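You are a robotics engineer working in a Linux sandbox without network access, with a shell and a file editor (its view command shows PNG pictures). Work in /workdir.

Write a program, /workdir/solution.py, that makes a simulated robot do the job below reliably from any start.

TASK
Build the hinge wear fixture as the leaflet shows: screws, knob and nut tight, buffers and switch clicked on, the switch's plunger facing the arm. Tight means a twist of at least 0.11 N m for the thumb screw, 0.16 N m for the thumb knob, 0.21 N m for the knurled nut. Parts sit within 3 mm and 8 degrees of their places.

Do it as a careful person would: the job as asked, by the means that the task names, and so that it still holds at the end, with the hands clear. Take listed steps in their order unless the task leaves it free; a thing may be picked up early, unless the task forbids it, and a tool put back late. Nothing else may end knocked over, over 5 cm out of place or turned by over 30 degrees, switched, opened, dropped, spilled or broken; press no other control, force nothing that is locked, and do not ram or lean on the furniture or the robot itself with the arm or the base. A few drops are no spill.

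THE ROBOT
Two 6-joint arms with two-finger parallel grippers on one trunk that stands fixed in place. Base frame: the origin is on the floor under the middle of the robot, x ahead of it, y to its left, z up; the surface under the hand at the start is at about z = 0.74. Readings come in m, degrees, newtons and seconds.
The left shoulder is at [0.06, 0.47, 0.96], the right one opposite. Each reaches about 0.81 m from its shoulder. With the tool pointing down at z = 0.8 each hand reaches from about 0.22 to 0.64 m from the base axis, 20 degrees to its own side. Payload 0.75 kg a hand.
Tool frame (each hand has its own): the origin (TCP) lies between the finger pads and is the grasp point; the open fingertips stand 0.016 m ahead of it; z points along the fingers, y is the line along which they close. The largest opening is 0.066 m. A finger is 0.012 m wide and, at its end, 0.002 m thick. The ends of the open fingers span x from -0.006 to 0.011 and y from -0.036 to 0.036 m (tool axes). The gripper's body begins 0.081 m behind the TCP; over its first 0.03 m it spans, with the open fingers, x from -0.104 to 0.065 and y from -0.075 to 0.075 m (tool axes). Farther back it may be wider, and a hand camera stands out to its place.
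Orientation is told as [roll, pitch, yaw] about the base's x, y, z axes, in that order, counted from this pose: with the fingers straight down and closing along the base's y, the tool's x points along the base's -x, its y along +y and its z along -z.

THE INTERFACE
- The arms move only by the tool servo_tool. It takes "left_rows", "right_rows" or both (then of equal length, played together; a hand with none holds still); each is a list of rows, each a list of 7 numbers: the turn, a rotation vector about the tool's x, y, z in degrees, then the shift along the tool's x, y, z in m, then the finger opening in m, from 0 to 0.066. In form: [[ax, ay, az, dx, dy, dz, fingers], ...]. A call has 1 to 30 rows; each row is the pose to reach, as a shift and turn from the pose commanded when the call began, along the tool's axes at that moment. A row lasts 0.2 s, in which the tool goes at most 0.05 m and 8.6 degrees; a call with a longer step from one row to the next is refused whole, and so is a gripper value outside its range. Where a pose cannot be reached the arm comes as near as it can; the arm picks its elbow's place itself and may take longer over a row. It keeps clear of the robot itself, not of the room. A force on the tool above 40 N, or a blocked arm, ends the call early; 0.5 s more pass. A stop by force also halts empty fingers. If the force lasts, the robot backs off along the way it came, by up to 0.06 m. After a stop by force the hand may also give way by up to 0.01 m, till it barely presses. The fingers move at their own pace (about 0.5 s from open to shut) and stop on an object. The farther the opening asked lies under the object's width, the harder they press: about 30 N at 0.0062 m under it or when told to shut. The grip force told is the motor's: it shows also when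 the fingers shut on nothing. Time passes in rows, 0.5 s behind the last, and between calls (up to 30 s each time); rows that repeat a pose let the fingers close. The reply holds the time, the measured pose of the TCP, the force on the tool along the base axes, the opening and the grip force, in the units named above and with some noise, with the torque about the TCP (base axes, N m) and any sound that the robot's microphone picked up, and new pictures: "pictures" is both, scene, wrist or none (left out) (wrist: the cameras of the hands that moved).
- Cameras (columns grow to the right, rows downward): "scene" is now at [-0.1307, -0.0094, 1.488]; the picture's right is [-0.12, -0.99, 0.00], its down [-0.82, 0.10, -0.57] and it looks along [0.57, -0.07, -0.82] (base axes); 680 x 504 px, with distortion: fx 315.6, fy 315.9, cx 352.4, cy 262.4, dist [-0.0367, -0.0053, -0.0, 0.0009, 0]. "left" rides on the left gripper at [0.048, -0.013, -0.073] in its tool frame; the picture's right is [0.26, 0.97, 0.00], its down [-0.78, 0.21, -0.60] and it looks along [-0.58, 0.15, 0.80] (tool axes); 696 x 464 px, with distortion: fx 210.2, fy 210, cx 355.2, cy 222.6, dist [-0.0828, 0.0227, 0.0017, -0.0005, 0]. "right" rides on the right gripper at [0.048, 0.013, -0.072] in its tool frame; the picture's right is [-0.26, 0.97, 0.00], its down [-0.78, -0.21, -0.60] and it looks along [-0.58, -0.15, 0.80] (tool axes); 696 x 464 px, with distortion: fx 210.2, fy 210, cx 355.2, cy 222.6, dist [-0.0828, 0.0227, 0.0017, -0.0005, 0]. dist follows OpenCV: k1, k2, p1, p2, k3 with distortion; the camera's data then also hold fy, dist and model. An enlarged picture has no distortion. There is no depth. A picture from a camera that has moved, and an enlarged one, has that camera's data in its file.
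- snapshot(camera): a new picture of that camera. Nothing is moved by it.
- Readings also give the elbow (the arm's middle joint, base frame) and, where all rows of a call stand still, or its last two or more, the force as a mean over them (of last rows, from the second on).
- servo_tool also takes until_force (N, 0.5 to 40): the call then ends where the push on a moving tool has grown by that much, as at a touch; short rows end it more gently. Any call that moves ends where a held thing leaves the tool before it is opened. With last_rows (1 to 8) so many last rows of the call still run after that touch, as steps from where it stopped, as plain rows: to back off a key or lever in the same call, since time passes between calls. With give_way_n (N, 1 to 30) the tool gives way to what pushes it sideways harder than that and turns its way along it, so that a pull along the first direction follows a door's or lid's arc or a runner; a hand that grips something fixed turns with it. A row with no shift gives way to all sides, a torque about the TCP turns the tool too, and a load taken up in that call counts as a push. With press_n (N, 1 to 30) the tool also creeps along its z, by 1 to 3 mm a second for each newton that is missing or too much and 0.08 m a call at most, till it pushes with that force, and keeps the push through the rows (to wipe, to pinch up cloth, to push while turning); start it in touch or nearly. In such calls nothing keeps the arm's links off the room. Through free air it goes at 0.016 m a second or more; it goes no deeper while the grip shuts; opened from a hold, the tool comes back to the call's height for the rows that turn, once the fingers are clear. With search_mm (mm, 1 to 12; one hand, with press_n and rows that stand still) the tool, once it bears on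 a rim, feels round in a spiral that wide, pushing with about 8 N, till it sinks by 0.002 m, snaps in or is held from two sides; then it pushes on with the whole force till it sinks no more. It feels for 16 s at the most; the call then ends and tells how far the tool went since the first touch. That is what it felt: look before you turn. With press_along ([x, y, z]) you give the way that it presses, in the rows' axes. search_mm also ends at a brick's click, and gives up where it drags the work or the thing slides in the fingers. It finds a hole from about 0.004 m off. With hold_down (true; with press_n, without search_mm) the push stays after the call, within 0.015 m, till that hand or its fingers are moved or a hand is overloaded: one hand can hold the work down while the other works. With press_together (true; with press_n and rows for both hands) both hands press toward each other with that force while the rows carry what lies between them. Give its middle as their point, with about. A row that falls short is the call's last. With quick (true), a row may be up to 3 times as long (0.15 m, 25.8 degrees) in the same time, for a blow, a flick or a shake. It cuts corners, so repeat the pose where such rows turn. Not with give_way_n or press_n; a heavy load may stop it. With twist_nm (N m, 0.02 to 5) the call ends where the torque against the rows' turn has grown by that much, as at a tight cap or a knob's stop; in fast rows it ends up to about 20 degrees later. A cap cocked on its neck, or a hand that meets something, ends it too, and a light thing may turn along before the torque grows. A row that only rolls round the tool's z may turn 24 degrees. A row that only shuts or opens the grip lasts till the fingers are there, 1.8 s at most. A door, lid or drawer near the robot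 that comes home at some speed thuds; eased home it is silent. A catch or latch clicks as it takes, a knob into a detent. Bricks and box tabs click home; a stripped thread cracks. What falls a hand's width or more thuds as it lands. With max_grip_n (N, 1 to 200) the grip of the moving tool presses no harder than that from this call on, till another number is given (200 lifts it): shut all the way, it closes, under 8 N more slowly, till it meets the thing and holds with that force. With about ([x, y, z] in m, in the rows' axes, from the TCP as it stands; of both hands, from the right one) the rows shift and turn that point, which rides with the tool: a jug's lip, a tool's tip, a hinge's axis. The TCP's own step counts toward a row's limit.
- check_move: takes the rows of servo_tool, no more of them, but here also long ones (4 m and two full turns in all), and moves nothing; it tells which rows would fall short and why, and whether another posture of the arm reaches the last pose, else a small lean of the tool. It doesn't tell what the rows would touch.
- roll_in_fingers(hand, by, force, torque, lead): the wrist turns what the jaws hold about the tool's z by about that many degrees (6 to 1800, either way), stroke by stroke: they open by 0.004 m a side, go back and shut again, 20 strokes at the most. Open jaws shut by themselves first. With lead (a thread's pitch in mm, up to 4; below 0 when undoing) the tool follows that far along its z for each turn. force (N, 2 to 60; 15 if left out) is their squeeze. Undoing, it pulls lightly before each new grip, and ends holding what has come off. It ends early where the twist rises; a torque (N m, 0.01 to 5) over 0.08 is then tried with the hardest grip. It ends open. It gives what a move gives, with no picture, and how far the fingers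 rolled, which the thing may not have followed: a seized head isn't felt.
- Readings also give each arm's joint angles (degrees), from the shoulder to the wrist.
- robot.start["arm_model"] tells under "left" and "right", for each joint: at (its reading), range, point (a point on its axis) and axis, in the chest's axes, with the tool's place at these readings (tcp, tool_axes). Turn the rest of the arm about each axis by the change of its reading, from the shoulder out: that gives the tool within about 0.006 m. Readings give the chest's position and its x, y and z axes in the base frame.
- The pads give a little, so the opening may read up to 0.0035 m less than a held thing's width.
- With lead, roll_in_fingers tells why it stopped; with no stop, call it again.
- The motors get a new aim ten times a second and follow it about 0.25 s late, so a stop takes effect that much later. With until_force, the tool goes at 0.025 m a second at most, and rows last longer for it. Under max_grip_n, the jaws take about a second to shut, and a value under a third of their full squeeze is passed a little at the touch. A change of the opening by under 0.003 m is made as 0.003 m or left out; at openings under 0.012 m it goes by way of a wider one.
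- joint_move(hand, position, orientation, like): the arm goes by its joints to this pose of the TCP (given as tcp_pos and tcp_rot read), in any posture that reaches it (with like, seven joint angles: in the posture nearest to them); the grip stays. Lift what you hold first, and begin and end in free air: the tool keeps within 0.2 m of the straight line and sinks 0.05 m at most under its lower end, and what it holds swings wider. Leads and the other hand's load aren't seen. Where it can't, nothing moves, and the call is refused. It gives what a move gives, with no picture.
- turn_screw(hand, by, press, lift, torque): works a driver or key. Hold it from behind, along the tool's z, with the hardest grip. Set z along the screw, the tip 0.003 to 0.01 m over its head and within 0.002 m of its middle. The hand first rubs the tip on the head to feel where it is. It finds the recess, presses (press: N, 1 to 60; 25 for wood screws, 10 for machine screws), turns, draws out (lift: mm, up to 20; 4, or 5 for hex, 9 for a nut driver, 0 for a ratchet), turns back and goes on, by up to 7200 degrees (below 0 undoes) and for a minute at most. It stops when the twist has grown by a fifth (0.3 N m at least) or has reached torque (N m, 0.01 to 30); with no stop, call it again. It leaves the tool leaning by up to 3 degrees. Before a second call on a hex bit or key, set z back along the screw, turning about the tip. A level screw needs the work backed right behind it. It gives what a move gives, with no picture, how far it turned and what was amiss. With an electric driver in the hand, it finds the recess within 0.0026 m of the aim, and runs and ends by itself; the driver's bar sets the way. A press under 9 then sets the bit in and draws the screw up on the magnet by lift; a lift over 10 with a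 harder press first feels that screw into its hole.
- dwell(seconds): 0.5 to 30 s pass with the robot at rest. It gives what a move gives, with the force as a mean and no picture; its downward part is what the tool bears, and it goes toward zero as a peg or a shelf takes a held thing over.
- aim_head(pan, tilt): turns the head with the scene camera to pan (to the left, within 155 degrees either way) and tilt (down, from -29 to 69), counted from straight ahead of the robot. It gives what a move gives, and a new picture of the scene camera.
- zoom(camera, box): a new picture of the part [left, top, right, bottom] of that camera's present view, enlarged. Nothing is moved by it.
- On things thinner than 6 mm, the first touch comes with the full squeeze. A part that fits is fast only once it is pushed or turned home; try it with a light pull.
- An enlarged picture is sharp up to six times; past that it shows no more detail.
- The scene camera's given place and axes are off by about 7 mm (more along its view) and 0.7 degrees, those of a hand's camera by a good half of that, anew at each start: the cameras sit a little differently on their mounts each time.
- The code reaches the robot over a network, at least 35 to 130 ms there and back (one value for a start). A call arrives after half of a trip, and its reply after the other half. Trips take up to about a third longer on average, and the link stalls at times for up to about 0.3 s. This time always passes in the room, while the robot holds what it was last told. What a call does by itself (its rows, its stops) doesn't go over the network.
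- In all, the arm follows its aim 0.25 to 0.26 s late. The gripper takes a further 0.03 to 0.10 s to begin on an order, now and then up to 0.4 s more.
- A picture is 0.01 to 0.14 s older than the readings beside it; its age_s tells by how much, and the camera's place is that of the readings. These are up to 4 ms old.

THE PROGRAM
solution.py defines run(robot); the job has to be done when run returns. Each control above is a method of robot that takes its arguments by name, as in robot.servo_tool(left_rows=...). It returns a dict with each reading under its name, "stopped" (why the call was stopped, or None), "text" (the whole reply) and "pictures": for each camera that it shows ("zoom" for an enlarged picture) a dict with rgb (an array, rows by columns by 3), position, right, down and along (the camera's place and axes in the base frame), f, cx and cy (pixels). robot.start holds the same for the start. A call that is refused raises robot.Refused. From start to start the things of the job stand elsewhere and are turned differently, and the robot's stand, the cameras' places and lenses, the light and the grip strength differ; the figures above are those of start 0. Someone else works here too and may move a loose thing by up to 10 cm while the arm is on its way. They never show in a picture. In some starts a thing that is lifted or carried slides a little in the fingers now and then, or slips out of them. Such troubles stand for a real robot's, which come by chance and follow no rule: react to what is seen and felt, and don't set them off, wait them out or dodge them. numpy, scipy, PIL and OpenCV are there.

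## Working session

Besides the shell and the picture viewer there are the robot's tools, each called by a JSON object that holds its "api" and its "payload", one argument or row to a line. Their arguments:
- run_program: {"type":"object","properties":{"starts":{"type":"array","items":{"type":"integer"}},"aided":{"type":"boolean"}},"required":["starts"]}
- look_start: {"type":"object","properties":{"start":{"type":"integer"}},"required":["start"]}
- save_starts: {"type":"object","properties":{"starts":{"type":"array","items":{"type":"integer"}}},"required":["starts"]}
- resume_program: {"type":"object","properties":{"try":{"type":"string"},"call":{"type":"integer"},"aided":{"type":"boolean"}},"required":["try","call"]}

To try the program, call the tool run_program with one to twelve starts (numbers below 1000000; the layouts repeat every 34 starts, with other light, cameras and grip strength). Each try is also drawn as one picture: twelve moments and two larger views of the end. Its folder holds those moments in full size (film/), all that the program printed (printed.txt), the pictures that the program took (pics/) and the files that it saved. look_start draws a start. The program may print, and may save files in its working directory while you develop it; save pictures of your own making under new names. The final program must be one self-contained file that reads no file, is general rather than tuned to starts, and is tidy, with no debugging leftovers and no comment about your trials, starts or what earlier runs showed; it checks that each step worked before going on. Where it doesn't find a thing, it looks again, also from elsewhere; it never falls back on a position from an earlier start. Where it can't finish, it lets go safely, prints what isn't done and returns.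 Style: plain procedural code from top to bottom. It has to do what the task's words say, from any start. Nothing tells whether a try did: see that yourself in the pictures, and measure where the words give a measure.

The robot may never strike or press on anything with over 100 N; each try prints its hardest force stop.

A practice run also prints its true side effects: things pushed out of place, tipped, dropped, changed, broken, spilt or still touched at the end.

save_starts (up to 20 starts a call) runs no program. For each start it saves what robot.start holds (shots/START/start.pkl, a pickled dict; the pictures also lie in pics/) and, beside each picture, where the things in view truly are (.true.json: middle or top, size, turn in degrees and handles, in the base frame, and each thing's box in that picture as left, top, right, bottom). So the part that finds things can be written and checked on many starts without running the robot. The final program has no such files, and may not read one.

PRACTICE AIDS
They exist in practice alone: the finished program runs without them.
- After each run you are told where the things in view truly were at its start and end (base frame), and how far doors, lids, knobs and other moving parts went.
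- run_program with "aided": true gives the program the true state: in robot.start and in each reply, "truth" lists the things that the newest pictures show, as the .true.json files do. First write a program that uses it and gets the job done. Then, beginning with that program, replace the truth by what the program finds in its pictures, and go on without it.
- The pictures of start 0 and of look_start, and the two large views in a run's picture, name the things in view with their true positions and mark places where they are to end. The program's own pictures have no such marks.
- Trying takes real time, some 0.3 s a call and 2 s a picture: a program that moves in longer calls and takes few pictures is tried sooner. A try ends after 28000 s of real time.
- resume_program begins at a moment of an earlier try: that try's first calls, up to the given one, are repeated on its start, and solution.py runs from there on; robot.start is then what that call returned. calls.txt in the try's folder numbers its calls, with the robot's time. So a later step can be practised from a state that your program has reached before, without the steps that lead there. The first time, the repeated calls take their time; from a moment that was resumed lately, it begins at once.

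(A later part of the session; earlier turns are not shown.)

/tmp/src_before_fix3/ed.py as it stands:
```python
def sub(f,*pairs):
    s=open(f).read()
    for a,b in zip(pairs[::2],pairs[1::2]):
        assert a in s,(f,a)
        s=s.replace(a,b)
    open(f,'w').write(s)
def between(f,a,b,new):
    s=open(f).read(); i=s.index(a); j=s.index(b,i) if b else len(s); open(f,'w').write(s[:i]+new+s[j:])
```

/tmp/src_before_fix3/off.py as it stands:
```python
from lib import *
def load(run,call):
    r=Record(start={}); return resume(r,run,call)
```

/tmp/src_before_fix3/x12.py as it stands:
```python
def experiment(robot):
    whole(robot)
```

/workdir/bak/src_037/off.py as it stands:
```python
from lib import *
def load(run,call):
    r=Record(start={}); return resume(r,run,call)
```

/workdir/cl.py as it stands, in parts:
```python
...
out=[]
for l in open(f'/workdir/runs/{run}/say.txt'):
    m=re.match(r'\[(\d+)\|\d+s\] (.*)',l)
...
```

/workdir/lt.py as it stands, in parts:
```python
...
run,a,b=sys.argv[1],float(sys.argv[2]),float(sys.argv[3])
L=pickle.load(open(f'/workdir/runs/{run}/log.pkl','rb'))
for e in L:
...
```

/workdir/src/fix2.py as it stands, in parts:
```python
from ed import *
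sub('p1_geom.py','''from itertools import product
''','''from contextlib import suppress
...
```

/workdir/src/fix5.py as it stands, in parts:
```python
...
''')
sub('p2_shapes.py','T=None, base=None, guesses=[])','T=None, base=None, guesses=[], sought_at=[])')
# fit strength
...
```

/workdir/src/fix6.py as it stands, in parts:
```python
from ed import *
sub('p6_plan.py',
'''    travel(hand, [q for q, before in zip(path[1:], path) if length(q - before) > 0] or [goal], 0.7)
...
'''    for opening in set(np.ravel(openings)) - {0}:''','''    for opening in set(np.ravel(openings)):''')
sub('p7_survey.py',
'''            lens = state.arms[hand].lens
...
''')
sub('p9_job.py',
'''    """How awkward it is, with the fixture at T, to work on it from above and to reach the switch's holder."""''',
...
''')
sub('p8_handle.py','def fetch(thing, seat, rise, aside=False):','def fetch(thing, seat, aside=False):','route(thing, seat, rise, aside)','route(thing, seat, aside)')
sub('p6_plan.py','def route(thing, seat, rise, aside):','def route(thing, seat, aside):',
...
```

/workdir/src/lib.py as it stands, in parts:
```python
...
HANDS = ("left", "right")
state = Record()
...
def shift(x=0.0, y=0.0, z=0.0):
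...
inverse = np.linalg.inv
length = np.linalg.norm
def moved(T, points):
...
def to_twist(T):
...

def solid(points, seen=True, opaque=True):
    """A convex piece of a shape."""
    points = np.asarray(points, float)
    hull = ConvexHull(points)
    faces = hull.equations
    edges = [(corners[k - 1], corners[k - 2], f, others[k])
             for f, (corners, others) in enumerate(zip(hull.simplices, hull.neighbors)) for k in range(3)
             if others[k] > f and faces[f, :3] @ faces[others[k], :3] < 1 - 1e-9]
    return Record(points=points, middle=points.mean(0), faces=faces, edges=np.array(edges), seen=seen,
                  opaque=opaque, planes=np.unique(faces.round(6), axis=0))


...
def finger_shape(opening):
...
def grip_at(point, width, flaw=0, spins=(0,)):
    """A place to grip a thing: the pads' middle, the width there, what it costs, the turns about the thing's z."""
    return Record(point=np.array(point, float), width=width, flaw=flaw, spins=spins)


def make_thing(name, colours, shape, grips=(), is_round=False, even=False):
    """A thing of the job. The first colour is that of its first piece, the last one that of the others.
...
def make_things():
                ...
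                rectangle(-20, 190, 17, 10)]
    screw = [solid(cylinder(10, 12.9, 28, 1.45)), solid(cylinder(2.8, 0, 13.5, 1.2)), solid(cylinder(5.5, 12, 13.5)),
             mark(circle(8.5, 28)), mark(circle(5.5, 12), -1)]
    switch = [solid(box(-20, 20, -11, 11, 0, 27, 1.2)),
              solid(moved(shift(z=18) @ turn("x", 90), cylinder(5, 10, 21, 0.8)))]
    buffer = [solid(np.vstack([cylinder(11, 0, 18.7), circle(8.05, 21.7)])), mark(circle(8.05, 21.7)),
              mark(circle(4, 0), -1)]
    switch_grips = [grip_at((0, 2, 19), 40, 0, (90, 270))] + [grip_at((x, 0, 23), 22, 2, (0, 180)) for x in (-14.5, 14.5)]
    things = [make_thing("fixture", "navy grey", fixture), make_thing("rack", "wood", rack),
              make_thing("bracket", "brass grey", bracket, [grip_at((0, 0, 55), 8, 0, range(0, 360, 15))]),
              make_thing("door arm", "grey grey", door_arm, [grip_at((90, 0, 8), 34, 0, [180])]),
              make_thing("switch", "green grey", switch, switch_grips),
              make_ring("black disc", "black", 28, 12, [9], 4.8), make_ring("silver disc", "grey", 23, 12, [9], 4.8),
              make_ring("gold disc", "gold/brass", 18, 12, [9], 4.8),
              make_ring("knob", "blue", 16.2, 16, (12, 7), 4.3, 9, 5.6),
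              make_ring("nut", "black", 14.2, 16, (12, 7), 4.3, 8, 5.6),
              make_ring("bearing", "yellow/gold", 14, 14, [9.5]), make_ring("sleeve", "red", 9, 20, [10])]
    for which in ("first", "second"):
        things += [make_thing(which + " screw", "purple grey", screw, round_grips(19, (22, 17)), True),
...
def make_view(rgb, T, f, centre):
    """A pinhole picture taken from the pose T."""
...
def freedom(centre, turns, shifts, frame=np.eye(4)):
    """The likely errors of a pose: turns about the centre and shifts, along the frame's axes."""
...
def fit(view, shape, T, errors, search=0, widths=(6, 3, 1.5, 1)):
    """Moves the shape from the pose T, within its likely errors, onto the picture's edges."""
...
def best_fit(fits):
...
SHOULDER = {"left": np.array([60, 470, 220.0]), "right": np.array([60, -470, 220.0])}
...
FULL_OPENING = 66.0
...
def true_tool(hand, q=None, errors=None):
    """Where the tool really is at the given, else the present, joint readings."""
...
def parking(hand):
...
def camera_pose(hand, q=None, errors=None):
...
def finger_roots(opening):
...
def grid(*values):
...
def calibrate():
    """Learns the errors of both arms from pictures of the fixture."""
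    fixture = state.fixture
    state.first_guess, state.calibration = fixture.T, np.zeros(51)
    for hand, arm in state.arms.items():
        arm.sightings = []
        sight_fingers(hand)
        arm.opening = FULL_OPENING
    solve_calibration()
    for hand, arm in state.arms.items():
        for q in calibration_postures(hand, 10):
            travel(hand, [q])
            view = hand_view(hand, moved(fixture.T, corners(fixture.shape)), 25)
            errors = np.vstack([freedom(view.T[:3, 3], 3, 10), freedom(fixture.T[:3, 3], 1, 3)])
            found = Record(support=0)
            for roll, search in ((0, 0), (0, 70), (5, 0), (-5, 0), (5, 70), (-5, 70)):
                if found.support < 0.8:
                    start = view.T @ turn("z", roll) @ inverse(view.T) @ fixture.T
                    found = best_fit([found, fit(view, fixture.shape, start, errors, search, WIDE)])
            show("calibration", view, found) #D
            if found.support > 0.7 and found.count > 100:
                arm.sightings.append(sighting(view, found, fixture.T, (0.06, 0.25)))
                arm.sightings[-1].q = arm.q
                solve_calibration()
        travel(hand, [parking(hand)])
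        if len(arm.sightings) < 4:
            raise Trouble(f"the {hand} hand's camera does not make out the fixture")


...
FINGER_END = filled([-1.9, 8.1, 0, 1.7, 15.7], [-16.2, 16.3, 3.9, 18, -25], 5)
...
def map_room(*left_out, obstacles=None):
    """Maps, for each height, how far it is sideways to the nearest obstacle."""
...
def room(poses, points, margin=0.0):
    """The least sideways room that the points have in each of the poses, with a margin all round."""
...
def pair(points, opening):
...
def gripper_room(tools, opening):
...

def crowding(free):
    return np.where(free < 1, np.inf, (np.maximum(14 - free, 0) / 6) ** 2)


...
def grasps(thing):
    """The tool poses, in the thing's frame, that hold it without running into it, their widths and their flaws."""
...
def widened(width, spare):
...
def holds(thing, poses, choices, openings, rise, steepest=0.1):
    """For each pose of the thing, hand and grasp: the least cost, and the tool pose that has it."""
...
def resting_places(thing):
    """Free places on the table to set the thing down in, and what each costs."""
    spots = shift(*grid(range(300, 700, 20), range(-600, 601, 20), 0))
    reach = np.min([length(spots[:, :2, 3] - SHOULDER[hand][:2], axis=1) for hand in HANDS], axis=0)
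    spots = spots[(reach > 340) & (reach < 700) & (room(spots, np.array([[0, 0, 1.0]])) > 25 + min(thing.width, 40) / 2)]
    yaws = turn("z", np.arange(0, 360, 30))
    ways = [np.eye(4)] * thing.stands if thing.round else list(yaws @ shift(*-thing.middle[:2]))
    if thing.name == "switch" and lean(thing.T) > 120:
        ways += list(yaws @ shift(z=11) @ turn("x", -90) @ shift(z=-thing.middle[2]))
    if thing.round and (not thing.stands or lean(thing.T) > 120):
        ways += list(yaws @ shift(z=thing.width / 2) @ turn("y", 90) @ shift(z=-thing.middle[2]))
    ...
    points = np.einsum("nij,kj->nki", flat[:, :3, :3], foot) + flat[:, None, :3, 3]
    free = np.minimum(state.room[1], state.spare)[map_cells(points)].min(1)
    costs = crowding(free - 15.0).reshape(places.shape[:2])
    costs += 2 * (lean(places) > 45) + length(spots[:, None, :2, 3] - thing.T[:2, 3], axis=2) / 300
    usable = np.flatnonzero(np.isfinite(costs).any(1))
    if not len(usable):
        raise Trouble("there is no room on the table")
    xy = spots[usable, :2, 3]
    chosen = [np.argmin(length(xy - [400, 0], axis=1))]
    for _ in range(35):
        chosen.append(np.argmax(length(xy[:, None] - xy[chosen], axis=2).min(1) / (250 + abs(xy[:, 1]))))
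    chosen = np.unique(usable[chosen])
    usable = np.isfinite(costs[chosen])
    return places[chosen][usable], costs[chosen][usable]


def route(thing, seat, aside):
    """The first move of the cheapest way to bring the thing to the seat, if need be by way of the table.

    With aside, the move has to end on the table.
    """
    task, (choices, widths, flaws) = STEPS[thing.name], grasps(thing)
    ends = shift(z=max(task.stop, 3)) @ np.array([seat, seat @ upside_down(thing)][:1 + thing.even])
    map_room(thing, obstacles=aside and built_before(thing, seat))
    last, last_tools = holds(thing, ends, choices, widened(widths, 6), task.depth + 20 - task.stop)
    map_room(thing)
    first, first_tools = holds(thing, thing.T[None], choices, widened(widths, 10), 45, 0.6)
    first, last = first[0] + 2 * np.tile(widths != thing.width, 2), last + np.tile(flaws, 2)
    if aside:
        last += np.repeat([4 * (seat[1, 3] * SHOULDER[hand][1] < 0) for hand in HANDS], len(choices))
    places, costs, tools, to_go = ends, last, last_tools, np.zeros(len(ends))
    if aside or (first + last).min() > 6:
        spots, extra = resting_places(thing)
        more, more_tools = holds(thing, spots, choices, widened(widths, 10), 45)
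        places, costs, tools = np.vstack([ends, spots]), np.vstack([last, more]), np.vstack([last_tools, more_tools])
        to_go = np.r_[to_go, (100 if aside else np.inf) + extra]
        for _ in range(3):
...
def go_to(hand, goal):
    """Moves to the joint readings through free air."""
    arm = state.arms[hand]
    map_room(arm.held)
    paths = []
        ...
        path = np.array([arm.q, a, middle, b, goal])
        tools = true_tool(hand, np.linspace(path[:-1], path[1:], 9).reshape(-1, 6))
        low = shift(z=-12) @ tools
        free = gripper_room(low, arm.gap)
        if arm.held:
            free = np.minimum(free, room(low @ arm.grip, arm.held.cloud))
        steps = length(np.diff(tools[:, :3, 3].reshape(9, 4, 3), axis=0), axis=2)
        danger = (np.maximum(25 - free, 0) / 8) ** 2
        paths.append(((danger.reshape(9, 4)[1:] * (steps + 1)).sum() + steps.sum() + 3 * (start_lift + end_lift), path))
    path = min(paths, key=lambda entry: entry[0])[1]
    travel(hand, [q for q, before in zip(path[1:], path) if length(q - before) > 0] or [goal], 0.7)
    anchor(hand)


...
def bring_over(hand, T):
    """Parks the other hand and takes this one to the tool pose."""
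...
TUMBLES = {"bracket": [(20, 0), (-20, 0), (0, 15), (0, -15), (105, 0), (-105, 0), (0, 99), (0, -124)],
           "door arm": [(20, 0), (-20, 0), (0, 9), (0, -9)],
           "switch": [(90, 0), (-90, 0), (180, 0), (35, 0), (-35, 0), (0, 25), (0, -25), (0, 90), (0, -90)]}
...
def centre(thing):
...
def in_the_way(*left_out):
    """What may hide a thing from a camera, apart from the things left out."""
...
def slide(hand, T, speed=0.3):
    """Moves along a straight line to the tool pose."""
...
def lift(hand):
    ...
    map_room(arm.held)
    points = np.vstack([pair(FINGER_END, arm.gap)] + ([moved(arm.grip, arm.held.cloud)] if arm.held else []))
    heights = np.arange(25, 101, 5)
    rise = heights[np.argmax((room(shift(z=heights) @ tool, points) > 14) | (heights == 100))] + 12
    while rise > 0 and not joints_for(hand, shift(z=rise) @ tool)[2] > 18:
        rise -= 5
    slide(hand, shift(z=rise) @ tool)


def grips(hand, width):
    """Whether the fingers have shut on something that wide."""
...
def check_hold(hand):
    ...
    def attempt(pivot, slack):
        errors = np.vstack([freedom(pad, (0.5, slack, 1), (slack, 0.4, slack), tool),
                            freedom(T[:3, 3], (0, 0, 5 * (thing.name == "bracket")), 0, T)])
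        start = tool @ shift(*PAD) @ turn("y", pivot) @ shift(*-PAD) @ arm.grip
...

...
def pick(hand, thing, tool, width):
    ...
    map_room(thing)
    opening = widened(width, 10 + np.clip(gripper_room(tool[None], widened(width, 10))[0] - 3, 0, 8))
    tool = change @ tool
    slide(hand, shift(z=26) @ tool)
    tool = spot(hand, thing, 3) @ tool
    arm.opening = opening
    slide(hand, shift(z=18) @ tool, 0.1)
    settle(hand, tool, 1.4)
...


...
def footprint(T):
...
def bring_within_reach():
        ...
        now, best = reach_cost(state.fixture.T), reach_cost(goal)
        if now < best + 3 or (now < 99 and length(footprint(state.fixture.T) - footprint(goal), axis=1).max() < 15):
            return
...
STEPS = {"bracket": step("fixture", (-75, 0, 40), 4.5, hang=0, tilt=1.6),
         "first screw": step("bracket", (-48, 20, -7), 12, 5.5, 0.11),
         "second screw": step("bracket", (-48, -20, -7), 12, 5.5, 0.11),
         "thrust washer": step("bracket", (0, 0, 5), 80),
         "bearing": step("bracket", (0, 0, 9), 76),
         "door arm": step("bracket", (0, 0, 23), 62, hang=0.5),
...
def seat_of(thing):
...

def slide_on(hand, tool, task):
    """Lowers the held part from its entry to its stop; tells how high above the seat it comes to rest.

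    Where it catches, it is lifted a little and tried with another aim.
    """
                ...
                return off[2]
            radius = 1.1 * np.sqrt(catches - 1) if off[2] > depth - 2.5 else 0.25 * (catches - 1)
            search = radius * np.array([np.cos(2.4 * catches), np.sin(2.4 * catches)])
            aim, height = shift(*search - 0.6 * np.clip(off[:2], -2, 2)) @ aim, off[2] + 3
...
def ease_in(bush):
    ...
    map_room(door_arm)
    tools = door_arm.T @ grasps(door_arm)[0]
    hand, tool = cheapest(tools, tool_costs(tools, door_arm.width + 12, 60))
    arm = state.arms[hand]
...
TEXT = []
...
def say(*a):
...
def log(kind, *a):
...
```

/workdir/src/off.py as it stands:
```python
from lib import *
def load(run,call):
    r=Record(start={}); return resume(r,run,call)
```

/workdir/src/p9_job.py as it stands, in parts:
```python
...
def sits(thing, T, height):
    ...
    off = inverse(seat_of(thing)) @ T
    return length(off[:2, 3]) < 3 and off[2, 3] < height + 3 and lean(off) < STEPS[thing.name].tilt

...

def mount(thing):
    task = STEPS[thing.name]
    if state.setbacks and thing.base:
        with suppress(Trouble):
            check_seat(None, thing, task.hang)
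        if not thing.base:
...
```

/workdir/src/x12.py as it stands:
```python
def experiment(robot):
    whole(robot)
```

```bash
cd /workdir; python cl.py 038_start19 1318 1420 'settle|down|stroke|   at|press' | fold -w 220 | head -40; cd src; cat > t.py <<'E'
from off import *
th=load('038_start19',1326)
t=th['second buffer']; print(to_twist(t.T), to_twist(seat_of(t)))
choices,widths,flaws=grasps(t)
map_room(t)
first,ft=holds(t,t.T[None],choices,widened(widths,10),45,0.6)
last,lt=holds(t,(shift(z=3)@seat_of(t))[None],choices,widened(widths,6),30)
print(first.reshape(2,-1).round(1)); print(last.reshape(2,-1).round(1))
spots,extra=resting_places(t); more,_=holds(t,spots,choices,widened(widths,10),45)
for s,m in zip(spots,more): print(s[:2,3],m.reshape(2,-1).min(1).round(1),end=' | ')
E
python t.py
```

```text
v196 seat fixture 0.93/304 | fixture [-0.4 0 0.3] [-0.3 0.2 0.1] | v197 check first buffer 0.91/170 | check first buffer [0.2 -0.5 0 0.4 -0.2 0.7] | ck mounted first buffer 1326 | SETBACK there is no way to take the seco
nd buffer to its place | ck setback 1326 | view 198 table; missing [] weak [] odd [] | goal [0 0 90.0 440.0 30.0 0] 0 now [0 0 93.2 446.1 27.9 0] 0.1 | route second buffer right [360.0 -160.0 0] tilt 30.0 30.0 grip [0 0 
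11.0] costs [0.8 0.7 11.9] | v199 spot second buffer 0.88/165 | spot [0.7 0 0.4] [0 0 0] at [672.0 -221.2 11.3] 0 | v200 spot second buffer 0.86/230 | spot [0.1 -0.2 0.1] [0 0 0] at [672.1 -221.4 11.3] 0 | v201 hold seco
nd buffer 0.91/209 | hold gap 20.8 turn [0 0 0] shift [0.6 0.3 -0.5] | v202 hold second buffer 0.87/214 | hold gap 20.8 turn [0 0.5 0] shift [0.5 0 0.3] | route second buffer left final tilt 40.0 40.0 grip [0 0 11.0] cos
ts [1.5 2.2 0] | v203 spot second buffer 0.97/239 | spot [-0.6 -0.2 0.3] [0 0 0] at [360.1 -159.7 11.1] 0 | v204 spot second buffer 1.00/221 | spot [0.1 0.3 0.1] [0 0 0] at [360.2 -159.4 11.2] 0 | v205 hold second buffer
 1.00/161 | hold gap 20.8 turn [0 0 -0.1] shift [1.1 0.1 -0.5] | ck fetched second buffer 1374 | lookout 0 40 from vertical 45.0 cost 1.6 | v206 hold second buffer 0.99/161 | hold gap 20.8 turn [0 0.1 0] shift [0 0 0] | 
v207 seat fixture 0.93/215 | fixture [0.1 -0.1 0.1] [-0.1 0.1 -0.1] | v208 seat fixture 0.76/396 | base [0.1 -1.4 -0.6] strain 2.1 | ck on second buffer 1391 | v209 seat fixture 0.94/192 | fixture [-0.1 1.1 -0.2] [0 0.1 
0] | v210 check second buffer 0.97/192 | check second buffer [-0.1 0.2 0.1 0 -0.1 2.0] | ck put second buffer 1396 | v211 spot second buffer 0.91/184 | spot [-0.5 0.4 2.4] [0.1 -0.1 0] at [488.4 158.6 67.7] 0 | v212 seat
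 fixture 1.00/115 | fixture [-0.2 0.3 0] [0 -0.1 0.3] | v213 check second buffer 0.86/172 | check second buffer [-0.1 0.1 0.1 0.1 0.2 1.1] | ck mounted second buffer 1417
[   0.      0.      0.01  671.4  -221.21    0.  ] [ -0.55   0.25  93.26 488.29 158.38  54.76]
[[inf inf inf inf inf inf inf inf inf inf inf inf inf inf inf inf inf inf inf inf inf inf inf inf inf inf inf inf inf inf inf inf inf inf inf inf inf inf inf inf]
 [inf inf inf inf inf inf inf inf inf inf inf inf inf 1.  0.6 0.9 inf inf inf inf 0.6 1.  2.5 inf inf inf inf inf inf inf inf inf inf inf inf inf inf inf inf inf]]
[[inf inf inf inf inf inf inf inf inf inf inf 3.7 2.4 1.7 1.3 0.9 0.8 0.7 0.8 0.9 1.3 1.7 2.4 3.7 inf inf inf inf inf inf inf inf inf inf inf inf 0.8 0.8 inf inf]
 [inf inf inf inf inf inf inf inf inf inf inf inf inf inf inf inf inf inf inf inf inf inf inf inf inf inf inf inf inf inf inf inf inf inf inf inf inf inf inf inf]]
[ 360. -220.] [inf  0.] | [360. 260.] [ 0. inf] | [ 380. -340.] [inf  0.] | [380. 600.] [ 0. inf] | [ 400. -560.] [inf  0.] | [ 400. -440.] [inf  0.] | [ 440. -180.] [inf  0.] | [ 480. -260.] [inf  0.] | [ 500. -380.] [inf  0.] | [520. 580.] [ 0. inf] | [ 540. -520.] [inf  0.] | [ 540. -160.] [inf  0.] | [540. 220.] [ 0. inf] | [540. 440.] [ 0. inf] | [560.  20.] [inf inf] | [560. 120.] [0.2 inf] | [560. 320.] [ 0. inf] | [ 580. -260.] [inf  0.] | [ 580. -100.] [inf 0.2] | [580. -40.] [inf 0.6] | [580.  80.] [0.5 inf] | [ 600. -340.] [inf  0.] | [ 600. -160.] [inf 0.1] | [600. 180.] [0.1 inf] | [620.  60.] [ 1. inf] | [620. 380.] [ 0. inf] | [ 640. -420.] [inf  0.] | [640. -80.] [inf  1.] | [640. 240.] [0.2 inf] | [ 660. -180.] [inf 0.6] | [660. 140.] [ 1. inf] | [660. 600.] [0.1 inf] | [ 680. -560.] [inf 0.1] | [ 680. -280.] [inf 0.3] | [680. 320.] [0.2 inf] | [680. 460.]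 [0.1 inf] | 
```

```bash
cd /workdir/src; cp -r /workdir/src /workdir/bak/src_038; cat > t.py <<'E'
from ed import *
sub('p2_shapes.py',
'''              make_thing("door arm", "grey grey", door_arm, [grip_at((90, 0, 8), 34, 0, [180])]),''',
'''              make_thing("door arm", "grey grey", door_arm, [grip_at((90, 0, 8), 34, 0, [180]), stud_grip]),''',
'''    things = [make_thing("fixture"''',
'''    stud_grip = grip_at((160, 0, 48), PIN_WIDTH, np.inf, [*range(45, 136, 15), *range(225, 316, 15)])
    things = [make_thing("fixture"''',
'[grip_at((0, 0, 55), 8, 0, range(0, 360, 15))]','[grip_at((0, 0, 55), PIN_WIDTH, 0, range(0, 360, 15))]',
'''def solid(points, seen''','''PIN_WIDTH = 8


def solid(points, seen''',
'''the width there, what it costs, the turns about the thing's z."""''','''the width there, the cost of mounting it so, the turns about z."""''')
sub('p7_survey.py','"door arm": [(20, 0), (-20, 0), (0, 9), (0, -9)]','"door arm": [(20, 0), (-20, 0), (0, 9), (0, -9), (101, 0), (-101, 0)]')
sub('p6_plan.py',
'''        tools = true_tool(hand, np.linspace(path[:-1], path[1:], 9).reshape(-1, 6))
        low = shift(z=-12) @ tools
        free = gripper_room(low, arm.gap)
        if arm.held:
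            free = np.minimum(free, room(low @ arm.grip, arm.held.cloud))
        steps = length(np.diff(tools[:, :3, 3].reshape(9, 4, 3), axis=0), axis=2)
        danger = (np.maximum(25 - free, 0) / 8) ** 2
        paths.append(((danger.reshape(9, 4)[1:] * (steps + 1)).sum() + steps.sum() + 3 * (start_lift + end_lift), path))
''','''        tools = true_tool(hand, np.linspace(path[:-1], path[1:], 33, axis=1).reshape(-1, 6))
        steps = length(np.diff(tools @ [0, 0, 15, 1], axis=0), axis=1) + length(np.diff(tools[:, 0], axis=0)[:, :3], axis=1) * 30
        near = np.maximum(25 - hand_room(hand, shift(z=-14) @ tools[1:]), 0)
        danger = (near / 6) ** 2
        danger[near > 0] += 200 * (hand_room(hand, tools[1:][near > 0]) < 4)
        paths.append(((1 + danger) @ steps + 3 * (start_lift + end_lift), path))
''',
'''def crowding(free):''','''def hand_room(hand, tools):
    """The room that the hand, and what it holds, has at the tool poses."""
    arm = state.arms[hand]
    free = gripper_room(tools, max(arm.gap, arm.opening))
    return np.minimum(free, room(tools @ arm.grip, arm.held.cloud)) if arm.held else free


def roomiest(tool, width, spare):
    """The opening, at most by the spare over the width, that leaves the fingers most room on both their sides."""
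    openings = widened(width, np.arange(5, spare + 1, 2))
    free = np.minimum.accumulate([gripper_room(tool[None], opening)[0] for opening in openings])
    return openings[np.argmax(np.minimum(np.minimum(free + 2, 7), (openings - width) / 2) + openings / 100)]


def crowding(free):''',
'''    first, last = first[0] + 2''','''    if not np.isfinite(first).any() or state.setbacks > 1:
        tight, tight_tools = holds(thing, thing.T[None], choices, widened(widths, 5), 25, 0.6)
        first_tools = np.where(np.isfinite(first)[..., None, None], first_tools, tight_tools)
        first = np.minimum(first, tight + 8)
    first, last = first[0] + 2''',
'grid(range(300, 700, 20), range(-600, 601, 20), 0)','grid(range(260, 700, 20), range(-600, 601, 20), 0)',
'''    chosen = [np.argmin(length(xy - [400, 0], axis=1))]
    for _ in range(35):
        chosen.append(np.argmax(length(xy[:, None] - xy[chosen], axis=2).min(1) / (250 + abs(xy[:, 1]))))
''','''    shared = np.max([length(xy - SHOULDER[hand][:2], axis=1) for hand in HANDS], axis=0) < 730
    spacings = (250 + abs(xy[:, 1])) / (1 + 1.5 * shared) * state.chance.uniform(1, 1 + state.setbacks / 4, len(xy))
    chosen = [np.argmin(length(xy - [400, 0], axis=1))]
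    for _ in range(39):
        chosen.append(np.argmax(length(xy[:, None] - xy[chosen], axis=2).min(1) / spacings))
''')
sub('p8_handle.py',
'''    points = np.vstack([pair(FINGER_END, arm.gap)] + ([moved(arm.grip, arm.held.cloud)] if arm.held else []))
    heights = np.arange(25, 101, 5)
    rise = heights[np.argmax((room(shift(z=heights) @ tool, points) > 14) | (heights == 100))] + 12
''','''    heights = np.arange(25, 101, 5)
    tools = shift(z=heights) @ tool
    clear = (hand_room(hand, tools) > 14) & (gripper_room(tools, FULL_OPENING) > 8)
    rise = heights[np.argmax(clear | (heights == 100))] + 12
''',
'''freedom(T[:3, 3], (0, 0, 5 * (thing.name == "bracket")), 0, T)''','''freedom(pad, (0, 0, 5 * (arm.width == PIN_WIDTH)), 0, T)''',
'''    arm.opening = FULL_OPENING
    bring_over(hand, shift(z=above) @ tool)
''','''    map_room(thing)
    arm.opening = roomiest(shift(z=22) @ tool, width, FULL_OPENING)
    bring_over(hand, shift(z=above) @ tool)
''',
'''    opening = widened(width, 10 + np.clip(gripper_room(tool[None], widened(width, 10))[0] - 3, 0, 8))
    tool = change @ tool
''','''    tool = change @ tool
''',
'''    arm.opening = opening
    slide(hand, shift(z=18) @ tool, 0.1)''','''    arm.opening = roomiest(tool, width, 17)
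    slide(hand, shift(z=18) @ tool, 0.1)''')
sub('p9_job.py',
'''    tools = door_arm.T @ grasps(door_arm)[0]
''','''    choices, widths, _ = grasps(door_arm)
    tools = door_arm.T @ choices[widths == door_arm.width]
''',
'def slide_on(hand, tool, task):','def slide_on(hand, tool, task, boldness):',
'''    Where it catches, it is lifted a little and tried with another aim.''','''    Where it catches, it is lifted a little and tried with another aim, the farther off the bolder it is.''',
'radius = 1.1 * np.sqrt(catches - 1) if','radius = (1.1 + boldness / 2) * np.sqrt(catches - 1) if',
'search = radius * np.array([np.cos(2.4 * catches), np.sin(2.4 * catches)])','search = radius * np.array([np.cos(2.4 * catches + boldness), np.sin(2.4 * catches + boldness)])',
'slide_on(hand, tool, task)\n','slide_on(hand, tool, task, min(attempt, 2))\n',
'''        if now < best + 3 or (now''','''        if now < best + (20 if state.things["bracket"].base else 3):
            return
        if (now''',
'''        if (now < 99 and length(footprint(state.fixture.T) - footprint(goal), axis=1).max() < 15):''','''        if now < 99 and length(footprint(state.fixture.T) - footprint(goal), axis=1).max() < 15:''')
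E
python t.py && python build.py x12.py && cat replay.py | head -30; cat > t.py <<'E'
from off import *
th=load('038_start8',369)
import lib
P=[]
lib.travel=lambda h,g,s=0: P.append((h,g)); lib.anchor=lambda h:0
t0=time.time(); go_to('left',parking('left')); print(time.time()-t0)
h,g=P[0]; path=np.array([state.arms[h].q]+g); print(path)
qs=np.vstack([np.linspace(a,b,30) for a,b in zip(path,path[1:])]); tools=true_tool(h,qs)
print(hand_room(h,tools)[:60])
for run,c,n in (('038_start15',544,'door arm'),('038_start9',621,'door arm'),('038_start9',650,'door arm'),('038_start19',1326,'second buffer')):
    th=load(run,c); t=th[n]; TEXT.clear(); t0=time.time()
    try:
        for _ in range(4):
            m=route(t,seat_of(t),False)
            if m.final: break
            t.T=m.place
    except Trouble as e: print(e)
    print(run,*TEXT,time.time()-t0,sep='\n  ')
E
python t.py
```

```text
0.3371109962463379
[[ -74.37   56.68   58.62   71.09   53.81 -104.31]
 [ -33.62   17.23   86.48   35.55   70.85  -48.59]
 [   7.13  -22.22  114.33   -0.     87.9     7.13]]Traceback (most recent call last):
  File "/workdir/src/t.py", line 2, in <module>
    sub('p2_shapes.py',
    ~~~^^^^^^^^^^^^^^^^
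    '''              make_thing("door arm", "grey grey", door_arm, [grip_at((90, 0, 8), 34, 0, [180])]),''',
    ^^^^^^^^^^^^^^^^^^^^^^^^^^^^^^^^^^^^^^^^^^^^^^^^^^^^^^^^^^^^^^^^^^^^^^^^^^^^^^^^^^^^^^^^^^^^^^^^^^^^^^^^
    ...<8 lines>...
    def solid(points, seen''',
    ^^^^^^^^^^^^^^^^^^^^^^^^^^
    '''the width there, what it costs, the turns about the thing's z."""''','''the width there, the cost of mounting it so, the turns about z."""''')
    ^^^^^^^^^^^^^^^^^^^^^^^^^^^^^^^^^^^^^^^^^^^^^^^^^^^^^^^^^^^^^^^^^^^^^^^^^^^^^^^^^^^^^^^^^^^^^^^^^^^^^^^^^^^^^^^^^^^^^^^^^^^^^^^^^^^^^^^^^^^^^^^^^
  File "/workdir/src/ed.py", line 4, in sub
    assert a in s,(f,a)
           ^^^^^^
AssertionError: ('p2_shapes.py', 'def solid(points, seen')
Traceback (most recent call last):
  File "/workdir/src/t.py", line 9, in <module>
    print(hand_room(h,tools)[:60])
          ^^^^^^^^^
NameError: name 'hand_room' is not defined. Did you mean: 'map_room'?
```

```bash
cd /workdir/src; cp t.py t2.py; head -5 p2_shapes.py; cat > e1.py <<'E'
from ed import *
sub('p1_geom.py','''def solid(points, seen''','''PIN_WIDTH = 8


def solid(points, seen''')
sub('p2_shapes.py',
'''              make_thing("door arm", "grey grey", door_arm, [grip_at((90, 0, 8), 34, 0, [180])]),''',
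'''              make_thing("door arm", "grey grey", door_arm, [grip_at((90, 0, 8), 34, 0, [180]), stud_grip]),''',
'''    things = [make_thing("fixture"''',
'''    stud_grip = grip_at((160, 0, 48), PIN_WIDTH, np.inf, [*range(45, 136, 15), *range(225, 316, 15)])
    things = [make_thing("fixture"''',
'[grip_at((0, 0, 55), 8, 0, range(0, 360, 15))]','[grip_at((0, 0, 55), PIN_WIDTH, 0, range(0, 360, 15))]',
'''the width there, what it costs, the turns about the thing's z."""''','''the width there, the cost of mounting it so, the turns about z."""''')
sub('p7_survey.py','"door arm": [(20, 0), (-20, 0), (0, 9), (0, -9)]','"door arm": [(20, 0), (-20, 0), (0, 9), (0, -9), (101, 0), (-101, 0)]')
sub('p6_plan.py',
'''        tools = true_tool(hand, np.linspace(path[:-1], path[1:], 9).reshape(-1, 6))
        low = shift(z=-12) @ tools
        free = gripper_room(low, arm.gap)
        if arm.held:
            free = np.minimum(free, room(low @ arm.grip, arm.held.cloud))
        steps = length(np.diff(tools[:, :3, 3].reshape(9, 4, 3), axis=0), axis=2)
        danger = (np.maximum(25 - free, 0) / 8) ** 2
        paths.append(((danger.reshape(9, 4)[1:] * (steps + 1)).sum() + steps.sum() + 3 * (start_lift + end_lift), path))
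''','''        tools = true_tool(hand, np.linspace(path[:-1], path[1:], 33, axis=1).reshape(-1, 6))
        steps = length(np.diff(tools @ [0, 33, 15, 1], axis=0), axis=1)
        danger = (np.maximum(25 - hand_room(hand, shift(z=-14) @ tools[1:]), 0) / 6) ** 2
        danger[danger > 0] += 200 * (hand_room(hand, tools[1:][danger > 0]) < 4)
        paths.append(((1 + danger) @ (steps + 0.1) + 3 * (start_lift + end_lift), path))
''',
'''def crowding(free):''','''def hand_room(hand, tools):
    """The room that the hand, and what it holds, has at the tool poses."""
    arm = state.arms[hand]
    free = gripper_room(tools, max(arm.gap, arm.opening))
    return np.minimum(free, room(tools @ arm.grip, arm.held.cloud)) if arm.held else free


def roomiest(tool, width, spare):
    """The opening, at most by the spare over the width, that leaves the fingers most room on both their sides."""
    openings = widened(width, np.arange(5, spare + 1, 2))
    free = np.minimum.accumulate([gripper_room(tool[None], opening)[0] for opening in openings])
    return openings[np.argmax(np.minimum(np.minimum(free + 2, 7), (openings - width) / 2) + openings / 100)]


def crowding(free):''',
'''    first, last = first[0] + 2''','''    if not np.isfinite(first).any() or state.setbacks > 1:
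        tight, tight_tools = holds(thing, thing.T[None], choices, widened(widths, 5), 25, 0.6)
        first_tools = np.where(np.isfinite(first)[..., None, None], first_tools, tight_tools)
        first = np.minimum(first, tight + 8)
    first, last = first[0] + 2''',
'grid(range(300, 700, 20), range(-600, 601, 20), 0)','grid(range(260, 700, 20), range(-600, 601, 20), 0)',
'''    chosen = [np.argmin(length(xy - [400, 0], axis=1))]
    for _ in range(35):
        chosen.append(np.argmax(length(xy[:, None] - xy[chosen], axis=2).min(1) / (250 + abs(xy[:, 1]))))
''','''    shared = np.max([length(xy - SHOULDER[hand][:2], axis=1) for hand in HANDS], axis=0) < 730
    spacings = (250 + abs(xy[:, 1])) / (1 + 1.5 * shared) * state.chance.uniform(1, 1 + state.setbacks / 4, len(xy))
    chosen = [np.argmin(length(xy - [400, 0], axis=1))]
    for _ in range(39):
        chosen.append(np.argmax(length(xy[:, None] - xy[chosen], axis=2).min(1) / spacings))
''')
sub('p8_handle.py',
'''    points = np.vstack([pair(FINGER_END, arm.gap)] + ([moved(arm.grip, arm.held.cloud)] if arm.held else []))
    heights = np.arange(25, 101, 5)
    rise = heights[np.argmax((room(shift(z=heights) @ tool, points) > 14) | (heights == 100))] + 12
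''','''    heights = np.arange(25, 101, 5)
    tools = shift(z=heights) @ tool
    clear = (hand_room(hand, tools) > 14) & (gripper_room(tools, FULL_OPENING) > 8)
    rise = heights[np.argmax(clear | (heights == 100))] + 12
''',
'''freedom(T[:3, 3], (0, 0, 5 * (thing.name == "bracket")), 0, T)''','''freedom(pad, (0, 0, 5 * (arm.width == PIN_WIDTH)), 0, T)''',
'''    arm.opening = FULL_OPENING
    bring_over(hand, shift(z=above) @ tool)
''','''    map_room(thing)
    arm.opening = roomiest(shift(z=22) @ tool, width, FULL_OPENING)
    bring_over(hand, shift(z=above) @ tool)
''',
'''    opening = widened(width, 10 + np.clip(gripper_room(tool[None], widened(width, 10))[0] - 3, 0, 8))
    tool = change @ tool
''','''    tool = change @ tool
''',
'''    arm.opening = opening
    slide(hand, shift(z=18) @ tool, 0.1)''','''    arm.opening = roomiest(tool, width, 17)
    slide(hand, shift(z=18) @ tool, 0.1)''')
sub('p9_job.py',
'''    tools = door_arm.T @ grasps(door_arm)[0]
''','''    choices, widths, _ = grasps(door_arm)
    tools = door_arm.T @ choices[widths == door_arm.width]
''',
'def slide_on(hand, tool, task):','def slide_on(hand, tool, task, boldness):',
'''    Where it catches, it is lifted a little and tried with another aim.''','''    Where it catches, it is lifted a little and tried with another aim, the farther off the greater the boldness.''',
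'radius = 1.1 * np.sqrt(catches - 1) if','radius = (1.1 + boldness / 2) * np.sqrt(catches - 1) if',
'search = radius * np.array([np.cos(2.4 * catches), np.sin(2.4 * catches)])','search = radius * np.array([np.cos(2.4 * catches + boldness), np.sin(2.4 * catches + boldness)])',
'slide_on(hand, tool, task)\n','slide_on(hand, tool, task, min(attempt, 2))\n',
'''        if now < best + 3 or (now''','''        if now < best + (20 if state.things["bracket"].base else 3):
            return
        if (now''',
'''        if (now < 99 and length(footprint(state.fixture.T) - footprint(goal), axis=1).max() < 15):''','''        if now < 99 and length(footprint(state.fixture.T) - footprint(goal), axis=1).max() < 15:''')
E
python e1.py && python build.py x12.py && python t2.py
```

```text
def ring_shape(r, low, high, bore, hub=0):
    """A ring, perhaps on a narrower hub that goes down to z = 0."""
    shape = [solid(cylinder(r, low, high)), mark(circle(r, high)), mark(circle(bore, high)), mark(circle(r, low), -1)]
    if hub:
        return shape + [solid(cylinder(hub, 0.3, low + 0.5)), mark(circle(hub, 0.3), -1), mark(circle(bore, 0.3), -1)]
0.5103528499603271
[[ -74.37   56.68   58.62   71.09   53.81 -104.31]
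 [ -74.37   50.68   58.62   71.09   53.81 -104.31]
 [ -33.62   14.23   86.48   35.55   70.85  -48.59]
 [   7.13  -22.22  114.33   -0.     87.9     7.13]]
[ 8.  9.  9.  9.  9. 10. 10. 10. 12. 12. 13. 13. 14. 15. 17. 90. 90. 90. 89. 89. 89. 89. 90. 92. 92. 92. 92. 92. 92. 92. 92. 92. 92. 92. 92. 92. 92. 92. 92. 92. 92. 92. 92. 92. 92. 92. 92. 92. 92. 92. 92. 92. 92. 92.
 92. 92. 92. 92. 92. 92.]
038_start15
  [544|2s] route door arm right [280. 105.   0.] tilt 0.0 0.0 grip [160.   0.  48.] costs [2.   0.   6.27]
  [544|2s] route door arm right final tilt 0.0 0.0 grip [90.  0.  8.] costs [0.   0.02 0.  ]
  1.7331902980804443
038_start9
  [621|4s] route door arm left [537.5  313.61   0.  ] tilt 15.0 15.0 grip [160.   0.  48.] costs [2.23 0.24 7.49]
  [621|4s] route door arm left final tilt 20.0 20.0 grip [90.  0.  8.] costs [0.25 0.88 0.  ]
  1.6912941932678223
038_start9
  [650|5s] route door arm left [537.5  393.61   0.  ] tilt 11.0 15.0 grip [160.   0.  48.] costs [2.36 0.18 7.78]
  [650|6s] route door arm left final tilt 20.0 20.0 grip [90.  0.  8.] costs [0.25 0.88 0.  ]
  1.7474358081817627
038_start19
  [1326|7s] route second buffer right [ 360. -180.    0.] tilt 30.0 30.0 grip [ 0.  0. 11.] costs [ 0.56  0.56 12.98]
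  [1326|7s] route second buffer left final tilt 50.0 50.0 grip [ 0.  0. 11.] costs [2.21 2.36 0.  ]
  1.0332565307617188
```

```bash
cd /workdir/src; ls ../runs/038_start3/pics | sed -n '100,104p'; cat > t.py <<'E'
from off import *
import glob,re,collections
names=list(STEPS); out=collections.defaultdict(list); pos=collections.defaultdict(list)
for run in ('038_start3','038_start4','038_start8','038_start12','038_start16','038_start19'):
    L=pickle.load(open(f'/workdir/runs/{run}/log.pkl','rb'))
    V=[e for e in L if e[0]=='view' and e[1].startswith('check ')]
    S=open(f'/workdir/runs/{run}/say.txt').read()
    for m in re.finditer(r'check ([a-z ]+) (\d\.\d\d)/',S): pos[m[1]].append(float(m[2]))
    for m in re.finditer(r'checkpoint mounted ([a-z ]+) (\d+)',S):
        name,call=m[1],int(m[2]); k=names.index(name)
        if k+1>=len(names): continue
        e=[e for e in V if e[2]<=call][-1]
        th=load(run,call); thing=th[names[k+1]]
        f=glob.glob(f'/workdir/runs/{run}/pics/{e[2]:03d}_*.png')
        if not f: continue
        view=make_view(np.array(Image.open(f[0]).convert('RGB')),e[3],e[4],e[5])
        hand=min(HANDS,key=lambda h:length(camera_pose(h)[:3,3]-e[3][:3,3])); g=state.arms[hand].gap
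        view.blockers=[(finger_shape(g)+finger_roots(g),true_tool(hand),1.5)]+in_the_way(thing)
        seat=seat_of(thing); height=STEPS[thing.name].hang
        errors = freedom(moved(seat, thing.grips[0].point * [0, 0, 1]), 1, (0.7, 0.7, 3))
        found = best_fit([fit(view, thing.shape, shift(z=z) @ seat, errors, 0, (8, 6, 4, 3, 2, 1.5, 1)) for z in range(0, int(height) + 13, 3)])
        if found.count>60: out[thing.name].append(f'{found.support:.2f}/{(inverse(seat)@found.T)[2,3]:.0f}')
for n in names: print(n,'absent',out[n],'present',sorted(pos[n])[:5])
E
python t.py
```

```text
1008_zoom.png
101_zoom.json
101_zoom.png
1028_zoom.json
1028_zoom.png
bracket absent [] present [0.63, 0.65, 0.75, 0.76, 0.89]
first screw absent ['0.11/13'] present [0.11, 0.16, 0.18, 0.62, 0.64]
second screw absent [] present [0.59, 0.6, 0.65, 0.66, 0.66]
thrust washer absent [] present [0.93, 0.94, 0.95, 0.97, 0.98]
bearing absent ['0.25/16', '0.15/-6'] present [0.96, 0.98, 0.98, 0.98, 0.98]
door arm absent ['0.09/3', '0.33/-4'] present [0.96, 0.97, 0.98, 0.99, 1.0]
bush absent ['0.07/22'] present [0.77, 0.8, 0.82, 0.84, 0.9]
sleeve absent [] present [0.94, 0.98, 0.98, 0.98, 0.99]
top washer absent [] present [0.79, 0.82, 0.88, 0.89, 0.89]
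knob absent ['0.23/2', '0.15/12', '0.18/18'] present [0.82, 0.89, 0.9, 0.9, 0.91]
black disc absent [] present [0.93, 0.93, 0.96, 0.98, 0.99]
silver disc absent [] present [0.96, 0.97, 0.98, 0.98, 0.98]
gold disc absent [] present [0.96, 0.97, 0.99, 0.99, 1.0]
nut absent ['0.26/-7'] present [0.85, 0.87, 0.92, 0.93, 0.93]
switch absent [] present [0.98, 0.98, 0.98, 0.98, 0.99]
first buffer absent [] present [0.79, 0.84, 0.84, 0.86, 0.89]
second buffer absent [] present [0.77, 0.83, 0.84, 0.85, 0.85]
```

```bash
cd /workdir/src; cat > e2.py <<'E'
from ed import *
sub('p9_job.py',
'''    if state.setbacks and thing.base:
        with suppress(Trouble):
''','''    state.clicked &= state.setbacks > 0
    if state.setbacks and not thing.base and may_have_dropped_on(thing):
        thing.base, thing.T = state.things[task.base], seat_of(thing)
    if state.setbacks and thing.base:
        with suppress(Trouble):
''',
'''def mount(thing):''','''def may_have_dropped_on(thing):
    """Whether a loose part is seen nowhere, or about where its seat is."""
    return thing.T is None or length((centre(thing) - moved(seat_of(thing), thing.middle))[:2]) < 60


def mount(thing):''',
'''off[2, 3] < height + 3 and''','''-5 < off[2, 3] < height + 3 and''')
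E
python e2.py && python build.py x12.py && python dry.py 0 1 2 5 7 13 15 2>&1 | cut -c1-400; grep -h "^\[.*\] check " ../runs/03[678]*/say.txt | python -c "
import sys,re,collections
d=collections.defaultdict(list)
for l in sys.stdin:
    m=re.match(r'.*\] check ([a-z ]+) \[(.*)\]',l); d[m[1]].append(float(m[2].split()[5]))
for k,v in d.items(): print(k,round(min(v),1),end=' | ')"
```

```text
0 from [-90. 505.  -0.] 210.0 to [-90. 430.   0.] 0.1
    door arm left [517.5 286.39 0. ] 20 20 [1.35 0.25 7.67] | pull right 0 -90.0 | pull left 0 -90.0 | bracket left [658. 360. 0.] 30 30 [0.56 0.56 6.38] 11
1 from [-87. 626.  77.] 408.0 to [-90. 400.  30.] 0.0
    door arm left [725. 420. 0.] 0 0 [0.02 0.01 7.4 ] | sleeve left [480. 260. 0.] 0 0 [0. 0. 7.73] | knob left [560. 280. 0.] 0 0 [0.01 0. 6.67] | nut right [ 500. -160. 0.] 20 20 [0.69 0.25 6.78] | silver disc right [ 380. -180. 0.] 0 0 [0. 0. 6.25] | switch right [ 560. -195. 0.] 15 15 [ 0.22 0.14 14.51] | pull right 30 75.0 | pull left 20 -90.0 | second screw left [560. 354. 9.5] 0 0 [ 0.06 0.
2 from [-95. 589.  49.] 408.0 to [-90. 400.  30.] 0.0
    door arm left [602.5 426.39 0. ] 10 10 [0.23 0.06 7.66] | first screw left [400. 506. 9.5] 10 10 [ 0.19 0.07 12.19] | knob left [500. 440. 0.] 10 10 [0.06 0.06 7.58] | gold disc right [ 380. -180. 0.] 0 0 [0. 0. 6.17] | pull right 20 90.0 | pull left 10 -60.0 | second screw left [400. 506. 9.5] 10 10 [ 0.1 0.07 11.06] | bush left [560. 449.3 12. ] 40 50 [ 1. 1.73 11.3 ] | switch right final 15
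5 from [-90. 505.  -0.] 210.0 to [-90. 430.   0.] 0.0
    door arm left [622.5 346.39 0. ] 0 0 [0. 0. 8.38] | black disc right [ 400. -220. 0.] 0 0 [0. 0. 6.19] | pull right 0 -90.0 | pull left 0 -90.0 | first screw left [493. 187.88 9.5 ] 15 0 [ 1.87 0. 11.52] | second screw left [560. 126. 9.5] 10 10 [ 0.06 0.06 11.79] 12
7 from [102. 571.  50.] 408.0 to [ 90. 410.  50.] 0.0
    door arm left [693.61 477.5 0. ] 0 0 [ 0. 0. 11.69] | black disc right [ 380. -160. 0.] 0 0 [0. 0. 8.11] | gold disc left [340. 260. 0.] 10 10 [0.07 0.06 7.17] | pull left 0 -90.0 | pull right 30 75.0 | second screw left [553. 327.88 9.5 ] 40 50 [ 5. 2.04 14.15] | second screw left final 30 60 [0.56 4.77 0. ] | thrust washer left final 15 15 [0.14 5.84 0. ] | second buffer right [ 320. -160. 0
13 from [-90. 605. -50.] 408.0 to [-90. 450. -20.] 0.0
    door arm left [613.61 397.5 0. ] 15 15 [0.68 0.16 9.6 ] | bush left [580. 240. 0.] 0 0 [0. 0. 7.18] | switch right [ 482.5 -344.33 0. ] 0 0 [0. 0. 9.31] | pull right 0 -90.0 | pull left 30 -75.0 | first screw left [620. 286. 9.5] 15 0 [ 1.82 0.03 10.8 ] 12
15 from [-90. 449. -53.] 105.0 to [-90. 400. -30.] 0.4
    pull right 0 -90.0 | pull left 0 -90.0 | second screw left [473. 267.88 9.5 ] 30 30 [ 3.92 0.56 11.43] 8
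bracket -0.2 | first screw -3.4 | second screw -2.1 | thrust washer -2.8 | bearing -3.0 | door arm -1.0 | bush -2.4 | sleeve -2.9 | top washer -3.7 | knob -2.4 | black disc -2.7 | silver disc -2.6 | gold disc -2.9 | nut -3.5 | switch -1.9 | first buffer 0.3 | second buffer 0.1 | 
```

```bash
cd /workdir/src; sed -i 's/-5 < off\[2, 3\]/-6 < off[2, 3]/' p9_job.py; python build.py x12.py
```

```text
(no output)
```

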